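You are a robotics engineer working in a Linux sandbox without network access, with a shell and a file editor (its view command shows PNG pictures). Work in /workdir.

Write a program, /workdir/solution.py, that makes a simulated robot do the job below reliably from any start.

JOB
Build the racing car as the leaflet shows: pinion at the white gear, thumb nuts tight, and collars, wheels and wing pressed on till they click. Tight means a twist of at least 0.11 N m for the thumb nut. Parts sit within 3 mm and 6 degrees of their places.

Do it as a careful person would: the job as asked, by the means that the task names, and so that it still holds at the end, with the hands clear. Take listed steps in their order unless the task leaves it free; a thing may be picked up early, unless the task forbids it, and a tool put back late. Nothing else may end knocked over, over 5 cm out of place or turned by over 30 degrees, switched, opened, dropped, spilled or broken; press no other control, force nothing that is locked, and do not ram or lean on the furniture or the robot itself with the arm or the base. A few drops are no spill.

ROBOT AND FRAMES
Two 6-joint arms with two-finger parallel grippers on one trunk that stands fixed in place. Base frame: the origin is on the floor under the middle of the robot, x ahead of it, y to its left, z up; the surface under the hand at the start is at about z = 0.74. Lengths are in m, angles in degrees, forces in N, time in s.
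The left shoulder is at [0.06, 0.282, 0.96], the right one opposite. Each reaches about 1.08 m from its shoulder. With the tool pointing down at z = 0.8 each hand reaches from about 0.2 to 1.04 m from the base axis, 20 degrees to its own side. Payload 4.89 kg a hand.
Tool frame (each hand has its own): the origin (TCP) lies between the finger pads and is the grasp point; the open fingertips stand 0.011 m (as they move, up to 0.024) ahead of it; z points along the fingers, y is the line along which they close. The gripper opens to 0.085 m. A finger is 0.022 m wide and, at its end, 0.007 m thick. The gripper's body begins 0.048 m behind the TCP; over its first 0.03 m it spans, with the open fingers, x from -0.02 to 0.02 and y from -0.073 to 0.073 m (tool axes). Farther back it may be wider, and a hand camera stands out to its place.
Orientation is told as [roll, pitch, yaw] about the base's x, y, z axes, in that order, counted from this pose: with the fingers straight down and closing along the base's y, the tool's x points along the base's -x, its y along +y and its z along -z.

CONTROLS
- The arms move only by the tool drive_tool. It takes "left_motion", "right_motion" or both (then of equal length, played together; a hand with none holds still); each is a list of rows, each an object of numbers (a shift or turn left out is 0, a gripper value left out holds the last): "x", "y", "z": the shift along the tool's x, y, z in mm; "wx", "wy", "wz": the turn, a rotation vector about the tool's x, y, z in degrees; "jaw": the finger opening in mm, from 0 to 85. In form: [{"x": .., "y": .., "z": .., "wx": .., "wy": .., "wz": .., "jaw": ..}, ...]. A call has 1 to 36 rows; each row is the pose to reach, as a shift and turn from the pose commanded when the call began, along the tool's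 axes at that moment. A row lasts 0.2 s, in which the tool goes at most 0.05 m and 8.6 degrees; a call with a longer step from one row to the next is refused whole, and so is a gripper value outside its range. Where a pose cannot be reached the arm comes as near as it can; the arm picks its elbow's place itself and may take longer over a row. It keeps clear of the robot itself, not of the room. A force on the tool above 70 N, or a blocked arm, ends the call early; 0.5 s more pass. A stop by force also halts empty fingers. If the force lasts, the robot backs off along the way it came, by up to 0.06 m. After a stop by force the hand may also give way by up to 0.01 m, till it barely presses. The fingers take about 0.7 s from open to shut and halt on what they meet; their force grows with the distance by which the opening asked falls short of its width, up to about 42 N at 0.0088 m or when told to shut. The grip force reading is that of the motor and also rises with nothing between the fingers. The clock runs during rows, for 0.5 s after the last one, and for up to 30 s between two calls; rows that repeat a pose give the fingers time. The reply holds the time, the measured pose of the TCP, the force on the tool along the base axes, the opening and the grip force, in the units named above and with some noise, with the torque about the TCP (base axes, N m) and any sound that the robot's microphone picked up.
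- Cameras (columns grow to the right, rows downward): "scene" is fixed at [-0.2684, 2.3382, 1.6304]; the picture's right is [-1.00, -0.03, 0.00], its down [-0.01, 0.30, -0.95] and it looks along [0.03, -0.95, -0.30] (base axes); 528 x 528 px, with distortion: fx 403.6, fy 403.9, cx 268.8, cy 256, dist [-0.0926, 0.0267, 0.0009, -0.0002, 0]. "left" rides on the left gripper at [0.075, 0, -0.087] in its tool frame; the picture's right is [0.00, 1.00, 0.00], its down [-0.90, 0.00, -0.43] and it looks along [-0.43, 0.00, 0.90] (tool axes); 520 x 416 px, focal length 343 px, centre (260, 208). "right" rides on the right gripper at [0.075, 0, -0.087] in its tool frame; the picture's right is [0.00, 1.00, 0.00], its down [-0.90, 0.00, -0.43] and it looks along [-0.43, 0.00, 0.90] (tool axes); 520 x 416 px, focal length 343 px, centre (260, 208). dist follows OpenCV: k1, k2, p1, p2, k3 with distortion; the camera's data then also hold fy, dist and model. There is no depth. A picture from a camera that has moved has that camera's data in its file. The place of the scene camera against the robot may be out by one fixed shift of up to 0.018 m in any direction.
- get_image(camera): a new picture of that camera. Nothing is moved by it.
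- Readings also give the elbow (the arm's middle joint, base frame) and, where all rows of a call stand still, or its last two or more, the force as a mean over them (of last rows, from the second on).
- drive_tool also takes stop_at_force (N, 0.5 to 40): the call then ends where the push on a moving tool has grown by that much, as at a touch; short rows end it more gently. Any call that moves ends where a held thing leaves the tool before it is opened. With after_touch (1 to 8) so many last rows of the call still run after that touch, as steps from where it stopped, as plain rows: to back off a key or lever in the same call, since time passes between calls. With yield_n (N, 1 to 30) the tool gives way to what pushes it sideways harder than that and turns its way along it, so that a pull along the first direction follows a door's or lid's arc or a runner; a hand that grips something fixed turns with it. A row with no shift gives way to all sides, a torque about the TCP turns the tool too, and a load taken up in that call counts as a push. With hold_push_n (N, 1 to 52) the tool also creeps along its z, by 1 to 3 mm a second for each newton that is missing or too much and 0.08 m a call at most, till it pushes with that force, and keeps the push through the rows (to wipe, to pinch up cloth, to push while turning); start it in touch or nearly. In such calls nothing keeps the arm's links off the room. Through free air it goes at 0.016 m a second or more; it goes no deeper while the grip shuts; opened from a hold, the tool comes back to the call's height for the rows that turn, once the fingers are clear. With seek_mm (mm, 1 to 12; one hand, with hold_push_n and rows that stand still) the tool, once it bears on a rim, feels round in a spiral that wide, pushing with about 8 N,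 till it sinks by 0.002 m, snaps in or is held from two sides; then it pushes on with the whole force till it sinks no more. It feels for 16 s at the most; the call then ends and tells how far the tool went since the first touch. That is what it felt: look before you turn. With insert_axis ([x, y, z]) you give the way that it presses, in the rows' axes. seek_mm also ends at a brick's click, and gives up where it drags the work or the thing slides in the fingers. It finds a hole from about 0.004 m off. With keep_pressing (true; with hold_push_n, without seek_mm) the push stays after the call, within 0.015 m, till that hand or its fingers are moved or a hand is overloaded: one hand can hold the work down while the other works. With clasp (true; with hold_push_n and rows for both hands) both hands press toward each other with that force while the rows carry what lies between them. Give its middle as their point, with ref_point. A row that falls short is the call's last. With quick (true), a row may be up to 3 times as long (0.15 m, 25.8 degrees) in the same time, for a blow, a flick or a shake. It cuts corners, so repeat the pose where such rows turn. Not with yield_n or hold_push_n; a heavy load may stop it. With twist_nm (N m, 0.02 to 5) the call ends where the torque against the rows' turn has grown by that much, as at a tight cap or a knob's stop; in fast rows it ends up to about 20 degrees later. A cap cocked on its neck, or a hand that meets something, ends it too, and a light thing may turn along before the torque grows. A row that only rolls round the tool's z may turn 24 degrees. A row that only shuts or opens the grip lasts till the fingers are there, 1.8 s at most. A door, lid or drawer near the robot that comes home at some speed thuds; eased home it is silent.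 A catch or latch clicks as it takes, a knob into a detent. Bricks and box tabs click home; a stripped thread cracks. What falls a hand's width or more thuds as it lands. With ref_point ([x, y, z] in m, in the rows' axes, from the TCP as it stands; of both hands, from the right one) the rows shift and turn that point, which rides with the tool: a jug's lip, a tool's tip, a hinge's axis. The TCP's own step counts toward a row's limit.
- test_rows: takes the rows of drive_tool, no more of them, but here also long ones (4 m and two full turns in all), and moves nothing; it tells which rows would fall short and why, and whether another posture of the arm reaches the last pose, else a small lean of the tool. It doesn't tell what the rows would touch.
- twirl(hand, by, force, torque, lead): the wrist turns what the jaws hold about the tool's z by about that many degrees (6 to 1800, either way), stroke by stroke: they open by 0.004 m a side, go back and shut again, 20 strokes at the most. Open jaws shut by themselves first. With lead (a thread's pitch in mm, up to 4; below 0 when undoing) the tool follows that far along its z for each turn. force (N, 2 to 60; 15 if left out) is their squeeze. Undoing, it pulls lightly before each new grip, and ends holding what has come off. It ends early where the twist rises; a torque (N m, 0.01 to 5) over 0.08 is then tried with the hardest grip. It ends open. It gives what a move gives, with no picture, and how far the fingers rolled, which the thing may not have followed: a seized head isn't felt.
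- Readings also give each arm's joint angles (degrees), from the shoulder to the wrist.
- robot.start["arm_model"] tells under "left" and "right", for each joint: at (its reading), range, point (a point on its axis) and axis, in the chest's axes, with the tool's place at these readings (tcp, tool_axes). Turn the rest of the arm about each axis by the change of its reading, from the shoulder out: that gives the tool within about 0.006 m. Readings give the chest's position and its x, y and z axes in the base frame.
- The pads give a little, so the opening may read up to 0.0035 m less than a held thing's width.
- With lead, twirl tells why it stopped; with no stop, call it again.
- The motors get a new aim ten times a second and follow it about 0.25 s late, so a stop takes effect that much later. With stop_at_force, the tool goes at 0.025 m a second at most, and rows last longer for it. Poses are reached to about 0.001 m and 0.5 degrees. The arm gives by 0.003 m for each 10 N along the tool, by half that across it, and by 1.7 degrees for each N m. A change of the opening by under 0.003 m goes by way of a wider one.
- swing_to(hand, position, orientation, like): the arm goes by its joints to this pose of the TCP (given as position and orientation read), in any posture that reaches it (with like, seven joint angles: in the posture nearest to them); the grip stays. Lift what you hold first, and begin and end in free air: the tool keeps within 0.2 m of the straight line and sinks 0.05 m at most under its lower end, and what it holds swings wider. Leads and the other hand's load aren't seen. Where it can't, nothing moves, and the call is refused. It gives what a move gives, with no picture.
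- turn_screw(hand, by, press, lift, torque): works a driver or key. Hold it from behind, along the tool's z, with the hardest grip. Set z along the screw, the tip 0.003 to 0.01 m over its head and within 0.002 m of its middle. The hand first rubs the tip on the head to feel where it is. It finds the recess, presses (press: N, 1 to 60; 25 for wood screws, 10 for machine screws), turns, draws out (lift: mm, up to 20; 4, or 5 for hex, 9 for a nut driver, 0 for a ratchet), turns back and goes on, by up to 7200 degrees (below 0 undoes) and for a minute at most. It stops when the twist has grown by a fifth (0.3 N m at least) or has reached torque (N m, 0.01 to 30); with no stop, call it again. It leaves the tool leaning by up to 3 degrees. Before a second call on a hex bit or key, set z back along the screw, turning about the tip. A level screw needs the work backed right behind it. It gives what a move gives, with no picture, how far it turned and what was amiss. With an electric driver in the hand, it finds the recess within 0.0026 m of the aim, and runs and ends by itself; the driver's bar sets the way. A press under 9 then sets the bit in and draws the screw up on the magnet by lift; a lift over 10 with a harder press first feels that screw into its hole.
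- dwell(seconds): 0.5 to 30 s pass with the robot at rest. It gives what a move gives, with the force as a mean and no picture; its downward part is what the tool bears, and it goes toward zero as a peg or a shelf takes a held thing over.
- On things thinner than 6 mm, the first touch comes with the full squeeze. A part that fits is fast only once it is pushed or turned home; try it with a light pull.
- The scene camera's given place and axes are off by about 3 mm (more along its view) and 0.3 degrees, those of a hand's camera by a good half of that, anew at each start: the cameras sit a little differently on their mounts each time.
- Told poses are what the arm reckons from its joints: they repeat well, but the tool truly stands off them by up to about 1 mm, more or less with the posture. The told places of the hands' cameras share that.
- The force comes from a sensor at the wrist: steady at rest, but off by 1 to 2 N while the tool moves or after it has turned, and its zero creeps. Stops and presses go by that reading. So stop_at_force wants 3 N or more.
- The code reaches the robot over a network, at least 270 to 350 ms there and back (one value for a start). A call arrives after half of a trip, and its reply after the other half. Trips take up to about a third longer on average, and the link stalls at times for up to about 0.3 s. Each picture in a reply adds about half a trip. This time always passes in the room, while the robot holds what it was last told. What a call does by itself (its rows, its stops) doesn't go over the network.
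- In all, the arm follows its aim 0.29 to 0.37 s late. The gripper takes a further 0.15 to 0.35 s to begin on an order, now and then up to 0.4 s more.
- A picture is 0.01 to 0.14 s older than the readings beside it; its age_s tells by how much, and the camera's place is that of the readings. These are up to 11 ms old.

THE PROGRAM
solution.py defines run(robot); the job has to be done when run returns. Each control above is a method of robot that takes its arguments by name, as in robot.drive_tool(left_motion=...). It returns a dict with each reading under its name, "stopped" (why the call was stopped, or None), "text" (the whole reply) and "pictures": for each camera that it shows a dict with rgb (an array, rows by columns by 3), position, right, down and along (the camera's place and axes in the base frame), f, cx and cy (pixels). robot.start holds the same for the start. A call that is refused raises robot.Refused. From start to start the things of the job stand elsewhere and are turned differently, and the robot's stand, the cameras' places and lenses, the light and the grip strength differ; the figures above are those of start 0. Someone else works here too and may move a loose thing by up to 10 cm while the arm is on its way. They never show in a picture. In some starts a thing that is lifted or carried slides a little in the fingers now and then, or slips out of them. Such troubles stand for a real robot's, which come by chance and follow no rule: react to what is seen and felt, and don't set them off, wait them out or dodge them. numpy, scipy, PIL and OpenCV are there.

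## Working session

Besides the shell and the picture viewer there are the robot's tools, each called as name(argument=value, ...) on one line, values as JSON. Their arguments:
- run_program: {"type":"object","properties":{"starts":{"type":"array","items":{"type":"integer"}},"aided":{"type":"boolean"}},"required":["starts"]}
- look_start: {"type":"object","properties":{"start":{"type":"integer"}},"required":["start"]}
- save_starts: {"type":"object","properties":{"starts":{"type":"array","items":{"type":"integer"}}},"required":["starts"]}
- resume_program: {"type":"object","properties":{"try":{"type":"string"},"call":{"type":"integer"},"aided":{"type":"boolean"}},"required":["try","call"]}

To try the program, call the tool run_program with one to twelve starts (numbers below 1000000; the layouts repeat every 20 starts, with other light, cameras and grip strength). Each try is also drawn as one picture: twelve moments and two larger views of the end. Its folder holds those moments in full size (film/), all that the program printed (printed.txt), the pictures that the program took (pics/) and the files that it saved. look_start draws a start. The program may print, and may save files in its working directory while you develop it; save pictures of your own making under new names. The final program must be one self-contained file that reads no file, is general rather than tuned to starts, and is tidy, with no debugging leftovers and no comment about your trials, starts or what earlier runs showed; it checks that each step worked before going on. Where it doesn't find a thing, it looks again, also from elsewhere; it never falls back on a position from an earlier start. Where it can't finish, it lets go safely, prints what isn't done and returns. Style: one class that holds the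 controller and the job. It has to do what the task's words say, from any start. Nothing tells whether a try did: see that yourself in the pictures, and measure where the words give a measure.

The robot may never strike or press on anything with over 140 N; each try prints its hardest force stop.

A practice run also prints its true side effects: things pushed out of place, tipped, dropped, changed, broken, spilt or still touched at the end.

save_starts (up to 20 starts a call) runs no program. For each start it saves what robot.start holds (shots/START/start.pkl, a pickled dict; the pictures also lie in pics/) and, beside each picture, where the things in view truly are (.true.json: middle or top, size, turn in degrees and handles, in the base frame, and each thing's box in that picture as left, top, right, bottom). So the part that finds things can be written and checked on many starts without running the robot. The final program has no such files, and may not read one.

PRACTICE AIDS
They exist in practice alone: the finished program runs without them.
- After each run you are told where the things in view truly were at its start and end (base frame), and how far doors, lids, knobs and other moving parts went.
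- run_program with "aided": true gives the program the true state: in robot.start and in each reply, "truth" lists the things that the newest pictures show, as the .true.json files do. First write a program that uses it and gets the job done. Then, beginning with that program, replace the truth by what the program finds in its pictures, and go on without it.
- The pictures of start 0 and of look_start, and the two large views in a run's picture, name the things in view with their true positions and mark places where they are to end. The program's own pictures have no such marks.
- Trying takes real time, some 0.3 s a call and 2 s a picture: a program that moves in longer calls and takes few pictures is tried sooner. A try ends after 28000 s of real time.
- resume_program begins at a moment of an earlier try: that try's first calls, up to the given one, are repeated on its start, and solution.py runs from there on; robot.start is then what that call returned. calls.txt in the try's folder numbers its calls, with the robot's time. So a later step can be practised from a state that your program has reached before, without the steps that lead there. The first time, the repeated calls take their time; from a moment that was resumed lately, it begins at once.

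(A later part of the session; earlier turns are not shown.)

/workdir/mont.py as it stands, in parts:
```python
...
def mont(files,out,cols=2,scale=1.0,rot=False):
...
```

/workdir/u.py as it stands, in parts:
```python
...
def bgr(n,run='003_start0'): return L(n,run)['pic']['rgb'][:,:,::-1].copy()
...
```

```bash
cd /workdir && cat src/b_models.py && cat base.py && cat truth.py
```

```text
# ---------------------------------------------------------------- the kit

(BLACK, GREY, WHITE, RED, ORANGE, BRASS, YELLOW, GREEN, CYAN, BLUE, PURPLE,
 BENCH, BLUE_MAT, GREEN_MAT, ANY) = range(15)

TABLE_Z = 740.0
PLATE_Z = 767.7


def rim(x, y, half_x, half_y, wall, height, colour):
    xs, ys = (x - half_x - wall, x + half_x + wall), (y - half_y - wall, y + half_y + wall)
    return [box((xs[0], xs[0] + wall), ys, (0, height), colour),
            box((xs[1] - wall, xs[1]), ys, (0, height), colour),
            box(xs, (ys[0], ys[0] + wall), (0, height), colour),
            box(xs, (ys[1] - wall, ys[1]), (0, height), colour)]


def both_sides(outline, middle=0.0):
    return [(middle + side * a, b) for a, b in outline for side in (-1, 1)]


CHASSIS = Shape(
    prism(both_sides([(30, -79.7), (42, -65.8), (42, 120), (14, 136)]), 2, (-2.2, 0), GREY),
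    box((-30, 30), (-136, -70), (-2.2, 0), GREY),
    box((-62, 62), (0, 52), (-2.2, 0), GREY),
    *rim(0, -60, 18.8, 8.8, 2.2, 6.3, ORANGE),
    *rim(-20.8, -24, 13.8, 10.8, 2.0, 3.5, GREY),
    *rim(20.8, -24, 16.8, 14.8, 2.0, 3.5, GREY),
    *mirrored(
        box((47.3, 50.5), (14.3, 37.7), (0, 5.2), ORANGE),
        box((22, 40), (50.2, 52), (0, 5.2), ORANGE),
        box((22, 40), (0, 1.8), (0, 5.2), ORANGE),
        box((25.5, 28.5), (68, 86), (0, 10.6), ORANGE),
        prism(both_sides([(13.7, 0), (13.7, 12), (11.2, 21.9), (5, 25.4)], 105), 0, (40, 45), ORANGE),
        rod((55, 26), 2.4, 2, (0, 32.7), ANY),
        lathe((22, -122), 2, [(0, 3), (36.6, 3), (37.6, 2.2)], WHITE),
        prism([(14, -103), (14, -79), (53, -87), (53, -95)], 2, (0, 4), BLACK),
        prism([(20, 4), (26, 4), (49, 16), (49, 22), (20, 7)], 1, (-94.5, -87.5), BLACK),
        box((48, 55.5), (-95.8, -86.2), (3, 21.7), BLACK),
        rod((51.5, -91), 2.3, 2, (21.7, 29), ANY),
        rod((-91, 15), 2.6, 0, (55.5, 70.7), ANY),
        rod((105, 15), 2.6, 0, (45, 60), ANY)),
    *[prism([(80 + side * y, z) for y, z in [(7, 0), (7, 2), (20, 12.2), (20, 0)]], 0, (-21, 21), ORANGE)
      for side in (-1, 1)],
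    box((-21, 21), (71, 89), (0, 2), ORANGE),
    rod((105, 15), 3, 0, (-40, 40), BLACK),
    rod((105, 15), 17.8, 0, (29.4, 35.6), WHITE),
    box((-6.7, 6.7), (121.7, 134.7), (0, 42), BLACK),
    box((-4, 4), (124.2, 132.2), (42, 52.2), ANY),
    spacing=3.0)

STAND = Shape(box((-62, 62), (-29, 81), (-28, -24), WHITE), box((-52, 52), (-11, 63), (-24, 6), WHITE),
              spacing=8.0)


def wheel_shape(half):
    return Shape(lathe((0, 0), 0, [(-half, 20.4), (1.5 - half, 21.9), (half - 1.5, 21.9), (half, 20.4)], BLACK),
                 rod((0, 0), 17.6, 0, (-half - 0.1, half + 0.1), YELLOW))


SHAPES = dict(
    motor=Shape(*mirrored(rod((0, 0), 17.6, 0, (17.5, 24), BLACK)),
                rod((0, 0), 17.6, 0, (-17.5, 17.5), PURPLE),
                rod((0, 0), 6.7, 0, (29.4, 35.4), BRASS)),
    controller=Shape(prism(rounded(16, 14, 1.5), 2, (-10, 3), BLUE),
                     prism(rounded(12.5, 12.5, 2), 2, (3, 10.2), BLACK), spacing=1.5),
    receiver=Shape(prism(rounded(12.9, 9.9, 1.5), 2, (-7.3, 7.3), GREEN),
                   *[box((x - 1.9, x + 1.9), (4.6, 8.4), (7, 7.4), BLACK) for x in (-7.5, -2.5, 2.5, 7.5)],
                   spacing=1.5),
    servo=Shape(box((-17.6, 17.6), (-7.6, 7.6), (-13, -5.6), BLACK),
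                box((-17.6, 17.6), (-7.6, 7.6), (-5.6, 6), RED),
                box((-17.6, 17.6), (-7.6, 7.6), (6, 12.9), BLACK),
                prism(np.add(rounded(4, 9.1, 3.5), (8.8, -4.8)), 2, (15.3, 17.5), WHITE), spacing=1.5),
    battery=Shape(prism(rounded(46.6, 23.6, 2.5), 2, (-9, 9), WHITE)),
    brace=Shape(prism(rounded(64, 8, 5.2), 2, (-2.5, 2.3), RED),
                prism(rounded(21.9, 6.9, 2.5), 2, (2.3, 8.5), RED),
                *mirrored(rod((55, 0), 3, 2, (-2.6, 2.4), ANY))),
    nut=Shape(rod((0, 0), 8.15, 2, (-5, 5), BRASS), rod((0, 0), 2.6, 2, (-5.1, 5.1), ANY), spacing=1.0),
    bumper=Shape(prism(rounded(48, 14, 8), 2, (-7.4, 7.4), GREY),
                 *mirrored(rod((22, 0), 3.5, 2, (-7.5, 7.5), BLACK))),
    collar=Shape(rod((0, 0), 6.9, 2, (-4.4, 4.4), CYAN), rod((0, 0), 3.6, 2, (-4.5, 4.5), ANY), spacing=1.0),
    narrow=wheel_shape(12.9),
    wide=wheel_shape(18.9),
    wing=Shape(*mirrored(prism([(-17.3, -13), (17.3, -13), (17.3, 13), (13, 13), (-17.3, 7.2)], 0, (55, 57), WHITE)),
               prism([(-16, 3.5), (-16, 1.5), (3, 3), (3, 5)], 0, (-55, 55), RED),
               prism([(14.6, 10.9), (14.6, 8.9), (3, 3), (3, 5)], 0, (-55, 55), RED)),
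)


import numpy as np, pickle, cv2, json, time
from scipy.spatial.transform import Rotation as Rot
R0=np.diag([-1.,1,-1])
CAM=np.array([.075,0,-.087])
def rpy(r,p,y): return Rot.from_euler('xyz',[r,p,y],degrees=True).as_matrix()@R0
class Kin:
    def __init__(s,m,chest):
        s.at=np.array(m['at']);s.rg=np.array(m['range']);s.pt=np.array(m['point'])+chest;s.ax=np.array(m['axis']);s.tcp=np.array(m['tcp'])+chest;s.R=np.array(m['tool_axes']).T
    def fk(s,q):
        R=np.eye(3);t=np.zeros(3);A=[];P=[]
        for i in range(7):
            A.append(R@s.ax[i]);P.append(R@s.pt[i]+t)
            Ri=cv2.Rodrigues(s.ax[i]*np.radians(q[i]-s.at[i]))[0]
            t=R@(s.pt[i]-Ri@s.pt[i])+t;R=R@Ri
        p=R@s.tcp+t;A=np.array(A)
        return p,R@s.R,np.vstack([np.cross(A,p-np.array(P)).T,A.T*.2])
    def ik(s,p,R,q=None):
        q=s.at.copy() if q is None else np.array(q,float)
        for it in range(60):
            a,b,J=s.fk(q)
            e=np.r_[p-a,.2*Rot.from_matrix(R@b.T).as_rotvec()]
            if np.linalg.norm(e)<1e-4: return q
            d=np.degrees(J.T@np.linalg.solve(J@J.T+1e-4*np.eye(6),e))
            q=np.clip(q+d*min(1,20/np.abs(d).max()),s.rg[:,0]+[0,0,0,12,0,0,0],s.rg[:,1])
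        return None
class B:
    def __init__(s,robot):
        s.r=robot; s.last=robot.start
        if 'arm_model' in s.last: s.kin={h:Kin(s.last['arm_model'][h],np.array(s.last['chest position'])) for h in('left','right')}
    def pose(s,h):
        return np.array(s.last[h+'_position'],float),rpy(*s.last[h+'_orientation'])
    def row(s,h,p,R,jaw=None):
        p0,Ra=s.pose(h)
        d=Ra.T@(p-p0)*1000; w=Rot.from_matrix(Ra.T@R).as_rotvec(degrees=True)
        r=dict(x=d[0],y=d[1],z=d[2],wx=w[0],wy=w[1],wz=w[2])
        r={k:float(v) for k,v in r.items()}
        if jaw is not None: r['jaw']=float(jaw)
        return r
    def move(s,h,p=None,R=None,jaw=None,v=.04,w=8,hold=0,**kw):
        p0,Ra=s.pose(h)
        p=p0 if p is None else np.array(p,float); R=Ra if R is None else R
        rv=Rot.from_matrix(Ra.T@R).as_rotvec()
        n=max(1,int(np.ceil(max(np.linalg.norm(p-p0)/v,np.degrees(np.linalg.norm(rv))/w))))
        ps=[(p0+(p-p0)*k/n,Ra@Rot.from_rotvec(rv*k/n).as_matrix()) for k in range(1,n+1)]
        ps+=[ps[-1]]*hold
        while ps:
            ch,ps=ps[:36],ps[36:]
            s.last=s.r.drive_tool(**{h+'_motion':[s.row(h,a,b,jaw) for a,b in ch]},**kw)
            if s.last['stopped']:
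                print('stopped',s.last['stopped']);break
        return s.last
    def say(s,h,tag=''):
        l=s.last
        std=('position','orientation','contact_force','moment','gripper_width','grip_force','joint angles','elbow')
        ex={k:v for k,v in l.items() if k not in('pictures','truth','text','time_s','chest position','chest axes','arm_model') and not any(k==a+'_'+b for a in('left','right') for b in std) and 'joints allow' not in k and v is not None}
        print(tag,l['time_s'],*[l[h+'_'+k] for k in std[:6]],ex)
    def look(s,h,target,dist,R,name):
        al=R@np.array([-.30,0,.954])
        p=np.array(target)-al*dist-R@CAM
        if s.kin[h].ik(p,R) is None or p[2]<.80:
            print(name,'unreachable',p);return
        if np.linalg.norm(p-s.pose(h)[0])>.04 and min(p[2],s.pose(h)[0][2])<.86:
            s.move(h,np.r_[s.pose(h)[0][:2],.88]); s.move(h,np.r_[p[:2],.88],R)
        s.move(h,p,R,hold=2)
        if np.linalg.norm(p-s.pose(h)[0])>.002: print(name,'want',p.round(4),'got',s.last[h+'_position'],s.last[h+'_orientation'],s.last[h+'_joint angles'])
        return s.pic(h,name)
    def pic(s,h,name):
        o=s.r.get_image(camera=h)
        pc=o['pictures'][h]
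        pickle.dump(dict(pic=pc,hand=h,truth=o.get('truth'),rd={k:v for k,v in s.last.items() if k not in('pictures','truth')}),open(f'p_{name}.pkl','wb'))
        return o
import json,numpy as np
KN={'electric motor':'motor','steering servo':'servo','radio receiver':'receiver','speed controller':'controller','flat battery':'battery','battery brace':'brace','foam bumper':'bumper','rear wing':'wing','thumb nut':'nut','post collar':'collar','narrow foam wheel':'narrow','wide foam wheel':'wide'}
ZC=dict(motor=17.6,servo=13,receiver=7.3,controller=10,battery=9,brace=2.5,bumper=7.4,wing=13,nut=5,collar=4.4,narrow=25,wide=25)
def layout(s):
    out=[]
    for k in ([s] if s<60 else [])+list(range(s%20,60,20)):
        for c in('scene','left','right'):
            for t in json.load(open(f'/workdir/shots/{k}/pics/000_{c}.true.json'))['things']:
                if not any(o['name']==t['name'] and np.linalg.norm(np.subtract(o['centre'],t['centre']))<.02 for o in out): out.append(t)
    return out
def tposes(s,shift,turn):
    out=[]
    for t in layout(s):
        if t['name'] in KN:
            k=KN[t['name']];T=shift(t['centre'][0]*1000,t['centre'][1]*1000,740+ZC[k])@turn(z=t['yaw'])
            out.append((k,T@{'motor':shift(-6),'servo':shift(0,3),'narrow':turn(z=-90),'wide':turn(z=-90)}.get(k,np.eye(4))))
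    return out
```

```bash
cd /workdir && cat ba.py && cat u.py && cat col.py && cat fit_f.py && cat mont.py
```

```text
exec(open('src/a_geo.py').read())
import pickle,glob
from mont import mont
class V:
    def __init__(s,d):
        pc=d['pic'];s.rgb=pc['rgb'];s.f=pc['f'];s.c=np.array([pc['cx'],pc['cy']])-.5
        T=np.eye(4);T[:3,:3]=Rotation.from_matrix(np.c_[pc['right'],pc['down'],pc['along']]).as_matrix();T[:3,3]=pc['position']*1000
        s.pose=T;s.pose0=T.copy();s.img=cv2.GaussianBlur(s.rgb.astype(np.float32),(0,0),.6);s.d=d
        s.mask=np.zeros(s.rgb.shape[:2],np.uint8)
        for sg in(0,1):
            pts=np.array([[0,345],[50,315],[110,250],[145,250],[150,310],[105,416],[0,416]])
            if sg: pts[:,0]=519-pts[:,0]
            cv2.fillPoly(s.mask,[pts],1)
    def proj(s,P):
        q=apply(inverse(s.pose),P);return q[:,:2]/q[:,2:]*s.f+s.c,q
def match(v,sh,T,reach,grow=-.04):
    idx,out=sh.edges_seen(apply(inverse(T),v.pose[:3,3]))
    P=apply(T,sh.edge[idx]);uv,q=v.proj(P);uv2,_=v.proj(apply(T,sh.edge[idx]+sh.edge_along[idx]*.1))
    ok=(q[:,2]>20)&(uv>4).all(1)&(uv<[515,411]).all(1)
    ok[ok]=v.mask[uv[ok,1].astype(int),uv[ok,0].astype(int)]==0
    idx,P,uv,q,t=idx[ok],P[ok],uv[ok],q[ok],(uv2-uv)[ok]
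    t/=np.linalg.norm(t,axis=1,keepdims=True)+1e-9;n=np.c_[-t[:,1],t[:,0]]
    offs=np.arange(-reach-1,reach+1.01,.5)
    pr=0
    for k in(-1,0,1):
        m=(uv[:,None]+k*t[:,None]+offs[:,None]*n[:,None]).astype(np.float32)
        pr=pr+cv2.remap(v.img,m[...,0],m[...,1],cv2.INTER_CUBIC,borderMode=cv2.BORDER_REPLICATE)/3
    g=np.linalg.norm(pr[:,2:]-pr[:,:-2],axis=2)
    a,b,c=g[:,:-2],g[:,1:-1],g[:,2:]
    o=offs[2:-2]+.25*(a-c)/np.minimum(a-2*b+c,-1e-3)
    sc=np.where((b>a)&(b>=c),b**2/(b**2+15**2)*np.sqrt(b)*np.exp(-.5*(np.clip(o,-20,20)/(reach*.7))**2),0)
    k=sc.argmax(1);r=np.arange(len(k));bb=b[r,k]
    w=(sc[r,k]>0)*bb**2/(bb**2+12**2)
    gq=np.c_[n,-(n*q[:,:2]).sum(1)/q[:,2]]*v.f/q[:,2:]
    return idx,P,uv,n,np.where(w>0,o[r,k],0),w,gq@v.pose[:3,:3].T
def draw(v,sh,T,sc=3,reach=2,pad=12,g=1.3):
    idx,P,uv,n,o,w,G=match(v,sh,T,reach)
    lo=np.maximum(uv.min(0).astype(int)-pad,0);hi=uv.max(0).astype(int)+pad
    im=cv2.resize(v.rgb[lo[1]:hi[1],lo[0]:hi[0],::-1],None,fx=sc,fy=sc,interpolation=cv2.INTER_CUBIC)
    im=(255*(im/255.)**(1/g)).astype(np.uint8)
    for p,oo,ww in zip((uv-lo+.5)*sc-.5,o,w):
        cv2.circle(im,tuple((p*16).astype(int)),16,(0,255,0) if abs(oo)<.6 and ww>.3 else (0,0,255) if ww>.3 else (255,255,0),-1,cv2.LINE_AA,4)
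    return im
def bundle(build,par,views,T,pose_sd,view_sd=(.5,.05),mount=None,its=(5,4,3,2,2,2,1.5,1.5),par_sd=3,mount_sd=(2,.2)):
    """build(par)->solids. Solves parameters, object pose, one mount error, small per-view errors."""
    names=list(par);x=np.array([par[k] for k in names],float);x0=x.copy();nv=len(views)
    cam=np.zeros((nv,6));m0=np.zeros(6) if mount is None else np.array(mount,float);mt=m0.copy();ob=np.zeros(6)
    from types import SimpleNamespace as NS
    bl=lambda x:build(NS(**dict(zip(names,x))))
    for reach in its:
        sol=bl(x);sh=Shape(*sol,spacing=1.5)
        D=np.zeros((len(sh.edge),3,len(x)))
        dd=[[b[0]-a[0] for a,b in zip(sol,bl(x+.01*e))] for e in np.eye(len(x))]
        for si,(pts,_) in enumerate(sol):
            for e in np.flatnonzero(sh.edge_solid==si) if len(x) else []:
                d=pts-sh.edge[e];al=d@sh.edge_along[e];on=np.flatnonzero(np.linalg.norm(d-al[:,None]*sh.edge_along[e],axis=1)<1e-3)
                a,b=on[al[on].argmin()],on[al[on].argmax()];f=-al[a]/(al[b]-al[a])
                D[e]=np.array([(k[si][a]*(1-f)+k[si][b]*f)*100 for k in dd]).T
        To=T@shift(*ob[:3])@turn(*ob[3:])
        N=len(x)+12+6*nv
        sd=np.r_[np.full(len(x),par_sd),pose_sd,np.repeat(mount_sd,3),np.tile(np.repeat(view_sd,3),nv)]+1e-5
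        H=np.diag(1/sd**2);gv=-np.r_[x-x0,ob,mt-m0,cam.ravel()]/sd**2;res=[]
        for i,v in enumerate(views):
            c=mt+cam[i];v.pose=v.pose0@shift(*c[:3])@turn(*c[3:])
            idx,P,uv,n,o,w,G=match(v,sh,To,reach)
            w=w/(1+(o/(reach*.3))**2)**2/1.0
            J=np.zeros((len(o),N));Go=G@To[:3,:3]
            J[:,:len(x)]=np.einsum('nd,ndk->nk',Go,D[idx])
            J[:,len(x):len(x)+6]=np.c_[Go,np.cross(sh.edge[idx],Go)*np.pi/180]
            Gc=G@v.pose[:3,:3];Jc=-np.c_[Gc,np.cross(apply(inverse(v.pose),P),Gc)*np.pi/180]
            J[:,len(x)+6:len(x)+12]=Jc;J[:,len(x)+12+6*i:len(x)+18+6*i]=Jc
            H+=J.T@(J*w[:,None]);gv+=J.T@(w*o);res.append(np.sqrt((w*o*o).sum()/w.sum()))
        d=np.linalg.solve(H,gv)
        x+=d[:len(x)];ob+=d[len(x):len(x)+6];mt+=d[len(x)+6:len(x)+12];cam+=d[len(x)+12:].reshape(nv,6)
    C=np.sqrt(np.diag(np.linalg.inv(H)))
    for i,v in enumerate(views): c=mt+cam[i];v.pose=v.pose0@shift(*c[:3])@turn(*c[3:])
    print(', '.join(f'{k}={a:.2f}'+(f'(±{s:.1f})' if s>.25 else '') for k,a,s in zip(names,x,C)))
    print('obj',ob.round(2),'mount',mt.round(2),C[len(x)+6:len(x)+12].round(2),'rms',np.mean(res).round(2))
    return Shape(*bl(x),spacing=1.5),T@shift(*ob[:3])@turn(*ob[3:]),mt,cam
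def LV(n,run='003_start0'): return V(pickle.load(open(f'runs/{run}/p_{n}.pkl','rb')))
R0=np.diag([-1.,1,-1])
def tool(d,h):
    T=np.eye(4);T[:3,:3]=Rotation.from_euler('xyz',d[h+'_orientation'],degrees=True).as_matrix()@R0;T[:3,3]=np.array(d[h+'_position'])*1000;return T
MOUNT=shift(75,0,-87)@turn(y=-25.48)@turn(z=90)
import pickle,cv2,numpy as np,glob
from mont import mont
def L(n,run='003_start0'): return pickle.load(open(f'runs/{run}/p_{n}.pkl','rb'))
def bgr(n,run='003_start0'): return L(n,run)['pic']['rgb'][:,:,::-1].copy()
def proj(pc,P):
    d=np.atleast_2d(P)-pc['position'];z=d@pc['along']
    return np.c_[pc['cx']+pc['f']*(d@pc['right'])/z,pc['cy']+pc['f']*(d@pc['down'])/z]
def crop(im,c,w,h=None):
    return cv2.getRectSubPix(im,(w,h or w),(float(round(c[0]))+.5*(1-w%2),float(round(c[1]))+.5*(1-(h or w)%2)))
def ortho(pc,o,ex,ey,xr,yr,s=6,grid=10,gain=1.0):
    # plane through o (m); ranges in mm; ey points up in the result
    xs=np.arange(xr[0]*s,xr[1]*s+1)/s;ys=np.arange(yr[1]*s,yr[0]*s-1,-1)/s
    X,Y=np.meshgrid(xs,ys)
    P=np.array(o)+(X.reshape(-1,1)*np.array(ex)+Y.reshape(-1,1)*np.array(ey))/1000
    uv=proj(pc,P).astype(np.float32).reshape(X.shape+(2,))-.5
    im=cv2.remap(pc['rgb'][:,:,::-1].copy(),uv[...,0],uv[...,1],cv2.INTER_CUBIC)
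    im=(255*(im/255.)**(1/gain)).astype(np.uint8)
    ov=im.copy()
    for i,x in enumerate(xs):
        if x%grid==0:
            cv2.line(ov,(i,0),(i,len(ys)),(0,255,255),1)
    for j,y in enumerate(ys):
        if y%grid==0:
            cv2.line(ov,(0,j),(len(xs),j),(0,255,255),1)
    im=cv2.addWeighted(im,.75,ov,.25,0)
    for i,x in enumerate(xs):
        if x%grid==0: cv2.putText(im,f'{x:.0f}',(i-10,12),0,.4,(0,255,255),1)
    for j,y in enumerate(ys):
        if y%grid==0: cv2.putText(im,f'{y:.0f}',(0,j+4),0,.4,(0,255,255),1)
    return im
from ba import *
from truth import *
import collections
exec(open('src/b_models.py').read())
np.set_printoptions(suppress=True,linewidth=150)
print([len(tposes(s,shift,turn)) for s in range(20)])
for s in (4,24,44,16,36,56): print(s,[(t['name'][:6],t['centre'][:2],t['yaw']) for t in json.load(open(f'shots/{s}/pics/000_scene.true.json'))['things'][:5]])
MS=np.load('mounts.npy');S=[];D=collections.defaultdict(list);W={}
def chroma(x): l=np.log(x+.04);return np.stack([l[...,0]-l[...,1],l[...,2]-l[...,1],l.max(-1)],-1)
def white0(rgb):
    im=cv2.blur(rgb,(3,3))[:250].reshape(-1,3).astype(float)+1;l=np.log(im);a=l[:,0]-l[:,1];b=l[:,2]-l[:,1]
    H=np.histogram2d(a,b,[np.arange(-1,1.01,.02)]*2)[0];H=cv2.GaussianBlur(H,(0,0),2.5)
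    sc=np.sqrt(H+1)*np.sqrt(np.roll(H,(20,-11),(0,1))+1);i,j=np.unravel_index(sc.argmax(),sc.shape);a0,b0=-.99+.02*i,-.99+.02*j
    t=np.hypot(a-a0,b-b0)<.08;m=np.hypot(a-a0+.4,b-b0-.22)<.1
    t&=im[:,1]>np.median(im[m,1])*.9
    return np.median(im[t],0),np.median(im[m],0)
def add(v,w,things):
    tone=cv2.GaussianBlur(v.rgb.astype(np.float32),(0,0),.7)/w
    for k,T in things:
        sh=SHAPES.get(k,CHASSIS);eye=apply(inverse(T),v.pose[:3,3]);i=sh.skin_seen(eye);uv,q=v.proj(apply(T,sh.skin[i]))
        e,_=v.proj(apply(T,sh.edge[sh.edges_seen(eye)[0]]))
        ok=(q[:,2]>30)&(uv>2).all(1)&(uv<[517,413]).all(1)
        if ok.sum()<10: continue
        ok[ok]=cv2.dilate(v.mask,np.ones((15,15)))[uv[ok,1].astype(int),uv[ok,0].astype(int)]==0
        ok&=np.linalg.norm(uv[:,None]-e,axis=2).min(1)>1.2
        for k2,T2 in things:
            if T2 is not T and np.linalg.norm((T2-T)[:3,3])<(250 if k2=='car' else 110): ok&=~SHAPES.get(k2,CHASSIS).hides(apply(inverse(T2)@T,sh.skin[i]),apply(inverse(T2),v.pose[:3,3]),2)
        px=tone[uv[ok,1].round().astype(int),uv[ok,0].round().astype(int)];c=sh.skin_colour[i][ok]
        for cc in set(c): x=px[c==cc];D[(int(cc),k)]+=list(x[np.random.permutation(len(x))[:30]])
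for s in range(60):
    d=pickle.load(open(f'shots/{s}/start.pkl','rb'))
    for k,h in enumerate(HANDS):
        v=V(dict(pic=d['pictures'][h]));c=MS[2*s+k];v.pose=tool(d,h)@MOUNT@shift(*c[:3])@turn(*c[3:])
        w,m=white0(v.rgb);W[s,h]=w;S.append(np.r_[w,chroma(m/w)]);add(v,w,tposes(s,shift,turn))
        x=chroma(cv2.blur(v.rgb,(3,3))[:250:9,::9]/w).reshape(-1,3);g=(x[:,0]<-.25)&(x[:,1]<-.05)&(x[:,0]>-.9)
        if g.sum()>50: D[(GREEN_MAT,'')]+=list((cv2.blur(v.rgb,(3,3))[:250:9,::9]/w).reshape(-1,3)[g])
pickle.dump(W,open('whites.pkl','wb'))
print(np.percentile(S,[0,10,50,90,100],axis=0).round(2))
def show():
  for k in sorted(D):
    x=chroma(np.array(D[k]));m=np.median(x,0);r=m[:2]/np.linalg.norm(m[:2]);y=np.c_[x[:,:2]@r,x[:,:2]@[-r[1],r[0]],x[:,2]]
    if k[0]!=ANY: print(k,len(x),m.round(2),'rad',np.percentile(y[:,0],[5,16,84,95]).round(2),'tan',np.percentile(y[:,1],[5,95]).round(2),'val',np.percentile(y[:,2],[5,16,84,95]).round(2))
show();D.clear();print('close')
for f in glob.glob('runs/003_start0/p_*.pkl'):
    v=V(pickle.load(open(f,'rb')));h=v.d['hand'];c=MS[HANDS.index(h)];v.pose=tool(v.d['rd'],h)@MOUNT@shift(*c[:3])@turn(*c[3:])
    add(v,W[0,h],tposes(0,shift,turn)+[('car',shift(726,-40,767.7)@turn(z=-90))])
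show()
import ba
from ba import *
R0=np.diag([-1.,1,-1])
def tool(d,h):
    T=np.eye(4);T[:3,:3]=Rotation.from_euler('xyz',d[h+'_orientation'],degrees=True).as_matrix()@R0;T[:3,3]=np.array(d[h+'_position'])*1000;return T
vs=[];M=[]
for s in range(60):
    d=pickle.load(open(f'shots/{s}/start.pkl','rb'))
    for h in HANDS:
        v=V(dict(pic=d['pictures'][h]));v.mask[:]=0;v.mask[318:,:108]=1;v.mask[318:,-108:]=1;v.mask[378:]=1
        m=inverse(tool(d,h))@v.pose;M.append(np.r_[m[:3,3],m[:3,2],m[:3,0]]);vs.append(v)
M=np.array(M);print(M.mean(0).round(4),M.std(0).round(4))
for n in('c_top','c_top0','c_sideL0','nut1'):
    v=LV(n);print((inverse(tool(v.d['rd'],'right'))@v.pose)[:3,2:].T.round(4).ravel())
a=M.mean(0)[3:6]*[1,0,1];a/=np.linalg.norm(a);MT=np.eye(4);MT[:3,:3]=np.c_[EY,np.cross(a,EY),a];MT[:3,3]=M.mean(0)[:3]*[1,0,1];print(MT)
MT=MOUNT
def build(p):
    o=[(s*(p.hx-p.r+p.r*np.cos(a)),p.tip-p.r+p.r*np.sin(a)) for s in(-1,1) for a in np.linspace(0,np.pi/2,5)]+[(s*p.hx2,p.tip-37.5) for s in(-1,1)]
    return mirrored(prism(o,1,(p.y0,p.y0+p.t),0),prism([(p.y0+5,p.tip-p.b0),(p.y0+p.bt-2,p.tip-p.b0),(p.y0+p.bt,p.tip-p.b1),(p.y0+p.bt,p.tip-36),(p.y0+5,p.tip-36)],0,(-p.bx,p.bx),0),axis=1)
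par=dict(r=3.5,tip=11.2,y0=42.6,t=6.5,b0=6,b1=11,bt=13,bx=7,hx=11,hx2=11)
es=Shape.edges_seen
def only(self,eye):
    i,o=es(self,eye);return i[o],o[o]
Shape.edges_seen=only
from types import SimpleNamespace as NS
sh=Shape(*build(NS(**par)))
i,_=sh.edges_seen(MT[:3,3]);q=apply(inverse(MT),sh.edge[i]);uv=q[:,:2]/q[:,2:]*343.3+[259.5,207.5];ok=vs[0].mask[uv[:,1].astype(int),uv[:,0].astype(int)]==0;q=q[ok];i=i[ok]
n=np.cross(q,sh.edge_along[i]@MT[:3,:3]);n*=np.sign((n*((sh.side_a+sh.side_b)[i]@MT[:3,:3])).sum(1))[:,None];n=n[:,:2]/np.linalg.norm(n[:,:2],axis=1,keepdims=True)
G=np.array(list(itertools.product(np.arange(-4,4.1,.5),np.arange(-4,4.1,.5),np.arange(-9,9.1,1))));C=[]
for v in vs:
    Q=q-G[:,None];uv=(Q[...,:2]/Q[...,2:]*343.3+[259.5,207.5]);g=np.log(v.img.mean(2)+10)
    f=lambda u:cv2.remap(g,u.astype(np.float32),None,cv2.INTER_LINEAR)
    c=G[(f(uv+1.5*n)-f(uv-1.5*n)).mean(1).argmax()];v.pose0=MT@shift(*c);C.append(c)
C=np.array(C);print(C.mean(0),C.std(0))
for rep in range(2):
    for v in vs: v.pose0=v.pose0@shift(*-C.mean(0))
    C=C-C.mean(0)
    sh,T,mt,cam=bundle(build,par,vs,np.eye(4),[0]*6,view_sd=(1,.15),mount_sd=(0,0),its=(3,3,2,2,1.5))
    C=C+cam[:,:3]
    for v,c in zip(vs,C): v.pose0=MT@shift(*c)
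print(np.c_[C,cam[:,3:]][:6].round(2),C.mean(0).round(2),C.std(0).round(2),cam.std(0).round(2),np.abs(C).max(0))
print(np.corrcoef(C.T,((M[:,:3]-MT[:3,3])@MT[:3,:3]).T)[:3,3:].round(2))
np.save('mounts.npy',np.c_[C,cam[:,3:]])
mont([draw(v,sh,T,2.2) for v in vs[:4]],'v/a.png',2)
import cv2,sys,numpy as np
def mont(files,out,cols=2,scale=1.0,rot=False):
    ims=[cv2.imread(f) if isinstance(f,str) else f for f in files]
    if rot: ims=[cv2.rotate(i,cv2.ROTATE_180) for i in ims]
    ims=[cv2.resize(i,None,fx=scale,fy=scale,interpolation=cv2.INTER_CUBIC if scale>1 else cv2.INTER_AREA) for i in ims]
    h=max(i.shape[0] for i in ims);w=max(i.shape[1] for i in ims)
    rows=(len(ims)+cols-1)//cols
    M=np.zeros((rows*h,cols*w,3),np.uint8)
    for k,i in enumerate(ims):
        M[(k//cols)*h:(k//cols)*h+i.shape[0],(k%cols)*w:(k%cols)*w+i.shape[1]]=i
    cv2.imwrite(out,M)
if __name__=='__main__':
    mont(sys.argv[5:],sys.argv[1],int(sys.argv[2]),float(sys.argv[3]),sys.argv[4]=='1')
```

```bash
cd /workdir && ls runs/003_start0 | head -100; ls v; cat solution.py; python3 -c "
import pickle
d=pickle.load(open('shots/0/start.pkl','rb'))
print(d.keys()); print(d['arm_model']); print(d['text'] if 'text' in d else '')
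import json
print(json.dumps(json.load(open('shots/0/pics/000_scene.true.json')))[:3000])
"
```

```text
calls.txt
film
film.png
p_battery0.pkl
p_battery1.pkl
p_battery2.pkl
p_brace0.pkl
p_brace1.pkl
p_brace2.pkl
p_bumper0.pkl
p_bumper1.pkl
p_bumper2.pkl
p_c_back.pkl
p_c_obl0.pkl
p_c_obl1.pkl
p_c_obl2.pkl
p_c_sideL0.pkl
p_c_sideL1.pkl
p_c_sideL2.pkl
p_c_sideR0.pkl
p_c_sideR1.pkl
p_c_sideR2.pkl
p_c_top.pkl
p_c_top0.pkl
p_c_top1.pkl
p_c_topR0.pkl
p_c_topR1.pkl
p_c_topR2.pkl
p_collar0.pkl
p_collar1.pkl
p_collar2.pkl
p_controller0.pkl
p_controller1.pkl
p_controller2.pkl
p_leaf0.pkl
p_leaf1.pkl
p_leaf2.pkl
p_leaf3.pkl
p_leaf4.pkl
p_motor0.pkl
p_motor1.pkl
p_motor2.pkl
p_narrow0.pkl
p_narrow1.pkl
p_narrow2.pkl
p_nut0.pkl
p_nut1.pkl
p_nut2.pkl
p_receiver0.pkl
p_receiver1.pkl
p_receiver2.pkl
p_servo0.pkl
p_servo1.pkl
p_servo2.pkl
p_wide0.pkl
p_wide1.pkl
p_wide2.pkl
p_wing0.pkl
p_wing1.pkl
p_wing2.pkl
pics
printed.txt
solution.py
a.png
b.png
c.png
d.png
import numpy as np, pickle, cv2, json, time
from scipy.spatial.transform import Rotation as Rot
R0=np.diag([-1.,1,-1])
CAM=np.array([.075,0,-.087])
def rpy(r,p,y): return Rot.from_euler('xyz',[r,p,y],degrees=True).as_matrix()@R0
class Kin:
    def __init__(s,m,chest):
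        s.at=np.array(m['at']);s.rg=np.array(m['range']);s.pt=np.array(m['point'])+chest;s.ax=np.array(m['axis']);s.tcp=np.array(m['tcp'])+chest;s.R=np.array(m['tool_axes']).T
    def fk(s,q):
        R=np.eye(3);t=np.zeros(3);A=[];P=[]
        for i in range(7):
            A.append(R@s.ax[i]);P.append(R@s.pt[i]+t)
            Ri=cv2.Rodrigues(s.ax[i]*np.radians(q[i]-s.at[i]))[0]
            t=R@(s.pt[i]-Ri@s.pt[i])+t;R=R@Ri
        p=R@s.tcp+t;A=np.array(A)
        return p,R@s.R,np.vstack([np.cross(A,p-np.array(P)).T,A.T*.2])
    def ik(s,p,R,q=None):
        q=s.at.copy() if q is None else np.array(q,float)
        for it in range(60):
            a,b,J=s.fk(q)
            e=np.r_[p-a,.2*Rot.from_matrix(R@b.T).as_rotvec()]
            if np.linalg.norm(e)<1e-4: return q
            d=np.degrees(J.T@np.linalg.solve(J@J.T+1e-4*np.eye(6),e))
            q=np.clip(q+d*min(1,20/np.abs(d).max()),s.rg[:,0]+[0,0,0,12,0,0,0],s.rg[:,1])
        return None
class B:
    def __init__(s,robot):
        s.r=robot; s.last=robot.start
        if 'arm_model' in s.last: s.kin={h:Kin(s.last['arm_model'][h],np.array(s.last['chest position'])) for h in('left','right')}
    def pose(s,h):
        return np.array(s.last[h+'_position'],float),rpy(*s.last[h+'_orientation'])
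    def row(s,h,p,R,jaw=None):
        p0,Ra=s.pose(h)
        d=Ra.T@(p-p0)*1000; w=Rot.from_matrix(Ra.T@R).as_rotvec(degrees=True)
        r=dict(x=d[0],y=d[1],z=d[2],wx=w[0],wy=w[1],wz=w[2])
        r={k:float(v) for k,v in r.items()}
        if jaw is not None: r['jaw']=float(jaw)
        return r
    def move(s,h,p=None,R=None,jaw=None,v=.04,w=8,hold=0,**kw):
        p0,Ra=s.pose(h)
        p=p0 if p is None else np.array(p,float); R=Ra if R is None else R
        rv=Rot.from_matrix(Ra.T@R).as_rotvec()
        n=max(1,int(np.ceil(max(np.linalg.norm(p-p0)/v,np.degrees(np.linalg.norm(rv))/w))))
        ps=[(p0+(p-p0)*k/n,Ra@Rot.from_rotvec(rv*k/n).as_matrix()) for k in range(1,n+1)]
        ps+=[ps[-1]]*hold
        while ps:
            ch,ps=ps[:36],ps[36:]
            s.last=s.r.drive_tool(**{h+'_motion':[s.row(h,a,b,jaw) for a,b in ch]},**kw)
            if s.last['stopped']:
                print('stopped',s.last['stopped']);break
        return s.last
    def say(s,h,tag=''):
        l=s.last
        std=('position','orientation','contact_force','moment','gripper_width','grip_force','joint angles','elbow')
        ex={k:v for k,v in l.items() if k not in('pictures','truth','text','time_s','chest position','chest axes','arm_model') and not any(k==a+'_'+b for a in('left','right') for b in std) and 'joints allow' not in k and v is not None}
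        print(tag,l['time_s'],*[l[h+'_'+k] for k in std[:6]],ex)
    def look(s,h,target,dist,R,name):
        al=R@np.array([-.30,0,.954])
        p=np.array(target)-al*dist-R@CAM
        if s.kin[h].ik(p,R) is None or p[2]<.80:
            print(name,'unreachable',p);return
        if np.linalg.norm(p-s.pose(h)[0])>.04 and min(p[2],s.pose(h)[0][2])<.86:
            s.move(h,np.r_[s.pose(h)[0][:2],.88]); s.move(h,np.r_[p[:2],.88],R)
        s.move(h,p,R,hold=2)
        if np.linalg.norm(p-s.pose(h)[0])>.002: print(name,'want',p.round(4),'got',s.last[h+'_position'],s.last[h+'_orientation'],s.last[h+'_joint angles'])
        return s.pic(h,name)
    def pic(s,h,name):
        o=s.r.get_image(camera=h)
        pc=o['pictures'][h]
        pickle.dump(dict(pic=pc,hand=h,truth=o.get('truth'),rd={k:v for k,v in s.last.items() if k not in('pictures','truth')}),open(f'p_{name}.pkl','wb'))
        return o
def run(robot):
    b=B(robot)
    b.move('left',[.42,.1,.86],rpy(0,0,0))
    b.move('right',[.42,-.25,.95],rpy(0,-60,90))
    b.look('right',[.42,.1,.90],.26,rpy(0,-70,90),'g_side')
    for w in (85,70,55,40,25,12,0):
        b.move('left',jaw=w,hold=3); b.say('left'); b.pic('left',f'f{w}')
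    b.pic('right','g_side0')
    b.look('right',[.42,.1,.99],.42,rpy(0,-70,90),'g_far')
    b.move('left',[.42,.1,.86],rpy(0,0,-90))
    b.pic('right','g_far2')
    b.look('right',[.42,.1,.88],.22,rpy(0,-70,90),'g0')
    for w in (20,40,60,85):
        b.move('left',jaw=w,hold=3); b.say('left'); b.pic('right',f'g{w}')
    print(robot.test_rows(left_motion=[dict(y=900)]))
dict_keys(['stopped', 'text', 'time_s', 'left_position', 'left_orientation', 'left_contact_force', 'left_moment', 'left_gripper_width', 'left_grip_force', 'left_joint angles', 'left_elbow', 'right_position', 'right_orientation', 'right_contact_force', 'right_moment', 'right_gripper_width', 'right_grip_force', 'right_joint angles', 'right_elbow', 'chest position', 'chest axes', 'pictures', 'arm_model'])
{'left': {'at': [-0.13, 15.85, 0.0, 81.62, 97.48, 90.0, -0.18], 'range': [[-170.0, 170.0], [-95.0, 112.0], [0.0, 0.0], [2.0, 164.0], [-66.0, 273.0], [-170.0, 170.0], [-175.0, 175.0]], 'point': [[0.06, 0.42, 0.0], [0.0603, 0.282, 0.0], [0.0603, 0.282, 0.0], [0.1761, 0.4133, 0.4088], [0.5648, 0.4142, 0.3578], [0.5651, 0.2872, 0.3578], [0.6651, 0.2874, 0.2579]], 'axis': [[0.0, 0.0, -1.0], [-0.0023, 1.0, 0.0], [0.0, 0.0, 0.0], [-0.0023, 1.0, 0.0], [0.0023, -1.0, 0.0], [1.0, 0.0023, 0.0002], [-0.0002, 0.0, 1.0]], 'slides': [False, False, False, False, False, False, False], 'tcp': [0.6651, 0.2874, 0.1158], 'tool_axes': [[-1.0, 0.0008, -0.0002], [0.0008, 1.0, 0.0], [0.0002, 0.0, -1.0]]}, 'right': {'at': [0.26, 2.25, 0.0, 94.41, 96.7, 89.94, 0.28], 'range': [[-170.0, 170.0], [-95.0, 112.0], [0.0, 0.0], [2.0, 164.0], [-66.0, 273.0], [-170.0, 170.0], [-175.0, 175.0]], 'point': [[0.06, -0.42, 0.0], [0.0594, -0.282, 0.0], [0.0594, -0.282, 0.0], [0.0767, -0.4129, 0.4247], [0.466, -0.4111, 0.3792], [0.4654, -0.2841, 0.3792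], [0.5655, -0.2836, 0.2792]], 'axis': [[0.0, 0.0, 1.0], [-0.0046, 1.0, 0.0], [0.0, 0.0, 0.0], [-0.0046, 1.0, 0.0], [0.0046, -1.0, 0.0], [-1.0, -0.0046, -0.0006], [0.0006, 0.001, -1.0]], 'slides': [False, False, False, False, False, False, False], 'tcp': [0.5656, -0.2835, 0.1372], 'tool_axes': [[-1.0, 0.0003, -0.0006], [0.0003, 1.0, 0.001], [0.0006, 0.001, -1.0]]}}
time_s: 0.0
left_position: [0.665, 0.2874, 1.0757]
left_orientation: [0.0, 0.0, 0.0]
left_contact_force: [0.0, 0.0, 0.0]
left_moment: [0.0, 0.0, 0.0]
left_gripper_width: 0.0852
left_grip_force: 0.1
left_joint angles: [-0.1, 15.9, 0.0, 81.6, 97.5, 90.0, -0.2]
left_elbow: [0.1761, 0.4131, 1.369]
right_position: [0.5656, -0.2835, 1.0973]
right_orientation: [0.1, 0.0, 0.0]
right_contact_force: [0.0, 0.0, 0.0]
right_moment: [0.0, 0.0, 0.0]
right_gripper_width: 0.0852
right_grip_force: 0.0
right_joint angles: [0.3, 2.3, 0.0, 94.4, 96.7, 89.9, 0.3]
right_elbow: [0.077, -0.4131, 1.3852]
chest position: [-0.0, 0.0001, 0.96]
chest axes: [[1.0, 0.0, 0.0], [0.0, 1.0, 0.0], [0.0, 0.0, 1.0]]
{"time_s": 0.0, "things": [{"name": "electric motor", "centre": [0.756, 0.263, 0.758], "size": [0.06, 0.035, 0.035], "yaw": -116.0, "tilt": 0, "foot_top_z": [0.74, 0.775], "box": [98, 289, 109, 297]}, {"name": "steering servo", "centre": [0.684, 0.335, 0.755], "size": [0.036, 0.022, 0.031], "yaw": 44.0, "tilt": 0, "foot_top_z": [0.74, 0.771], "box": [107, 296, 115, 302]}, {"name": "radio receiver", "centre": [0.795, 0.088, 0.747], "size": [0.026, 0.02, 0.015], "yaw": 12.0, "tilt": 0, "foot_top_z": [0.74, 0.755]}, {"name": "speed controller", "centre": [0.502, -0.113, 0.75], "size": [0.032, 0.028, 0.021], "yaw": 149.0, "tilt": 0, "foot_top_z": [0.74, 0.761], "box": [162, 270, 169, 275]}, {"name": "flat battery", "centre": [0.79, -0.158,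 0.749], "size": [0.093, 0.047, 0.018], "yaw": 85.0, "tilt": 0, "foot_top_z": [0.74, 0.758], "box": [120, 266, 131, 271]}, {"name": "battery brace", "centre": [0.829, -0.402, 0.746], "size": [0.128, 0.016, 0.012], "yaw": 160.0, "tilt": 0, "foot_top_z": [0.74, 0.752], "box": [125, 258, 140, 261]}, {"name": "foam bumper", "centre": [0.886, 0.304, 0.748], "size": [0.096, 0.028, 0.016], "yaw": -54.0, "tilt": 0, "foot_top_z": [0.74, 0.756], "box": [75, 292, 84, 301]}, {"name": "rear wing", "centre": [0.871, 0.166, 0.753], "size": [0.114, 0.036, 0.027], "yaw": -91.0, "tilt": 0, "foot_top_z": [0.74, 0.767], "box": [85, 281, 100, 292]}, {"name": "thumb nut", "centre": [0.719, -0.234, 0.745], "size": [0.017, 0.017, 0.01], "yaw": 96.0, "tilt": 0, "foot_top_z": [0.74, 0.75]}, {"name": "post collar", "centre": [0.699, 0.216, 0.744], "size": [0.014, 0.014, 0.009], "yaw": 159.0, "tilt": 0, "foot_top_z": [0.74, 0.749]}, {"name": "narrow foam wheel", "centre": [0.562, 0.131, 0.765], "size": [0.044, 0.044, 0.026], "yaw": -151.0, "tilt": 90, "foot_top_z": [0.743, 0.787], "box": [140, 280, 148, 288]}, {"name": "wide foam wheel", "centre": [0.803, 0.152, 0.765], "size": [0.044, 0.044, 0.038], "yaw": -161.0, "tilt": 90, "foot_top_z": [0.743, 0.787], "box": [100, 280, 108, 289]}, {"name": "thumb nut", "centre": [0.902, -0.321, 0.745], "size": [0.017, 0.017, 0.01], "yaw": -119.0, "tilt": 0, "foot_top_z": [0.74, 0.75]}, {"name": "post collar", "centre": [0.668, -0.362, 0.744], "size": [0.014, 0.014, 0.009], "yaw": -175.0, "tilt": 0, "foot_top_z": [0.74, 0.749]}, {"name": "narrow foam wheel", "centre": [0.561, -0.171, 0.765], "size": [0.044, 0.044, 0.026], "yaw": -10.0, "tilt": 90, "foot_top_z": [0.743, 0.787], "box": [156, 264, 163, 271]}, {"name": "wide foam wheel", "centre": [0.797, -0.251, 0.765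], "size": [0.044, 0.044, 0.038], "yaw": 10.0, "tilt": 90, "foot_top_z": [0.743, 0.787], "box": [125, 260, 133, 267]}]}
```

```bash
cd /workdir && python3 - <<'E'
from u import *
import glob
fs=sorted(glob.glob('runs/003_start0/p_*.pkl'))
names=[f.split('p_')[1][:-4] for f in fs]
print(names)
mont([bgr(n) for n in names if n.startswith('c_')][:9],'v/a.png',3,1.0)
mont([bgr(n) for n in names if n.startswith('leaf')],'v/b.png',2,1.5)
E
```

```text
['battery0', 'battery1', 'battery2', 'brace0', 'brace1', 'brace2', 'bumper0', 'bumper1', 'bumper2', 'c_back', 'c_obl0', 'c_obl1', 'c_obl2', 'c_sideL0', 'c_sideL1', 'c_sideL2', 'c_sideR0', 'c_sideR1', 'c_sideR2', 'c_top', 'c_top0', 'c_top1', 'c_topR0', 'c_topR1', 'c_topR2', 'collar0', 'collar1', 'collar2', 'controller0', 'controller1', 'controller2', 'leaf0', 'leaf1', 'leaf2', 'leaf3', 'leaf4', 'motor0', 'motor1', 'motor2', 'narrow0', 'narrow1', 'narrow2', 'nut0', 'nut1', 'nut2', 'receiver0', 'receiver1', 'receiver2', 'servo0', 'servo1', 'servo2', 'wide0', 'wide1', 'wide2', 'wing0', 'wing1', 'wing2']
```

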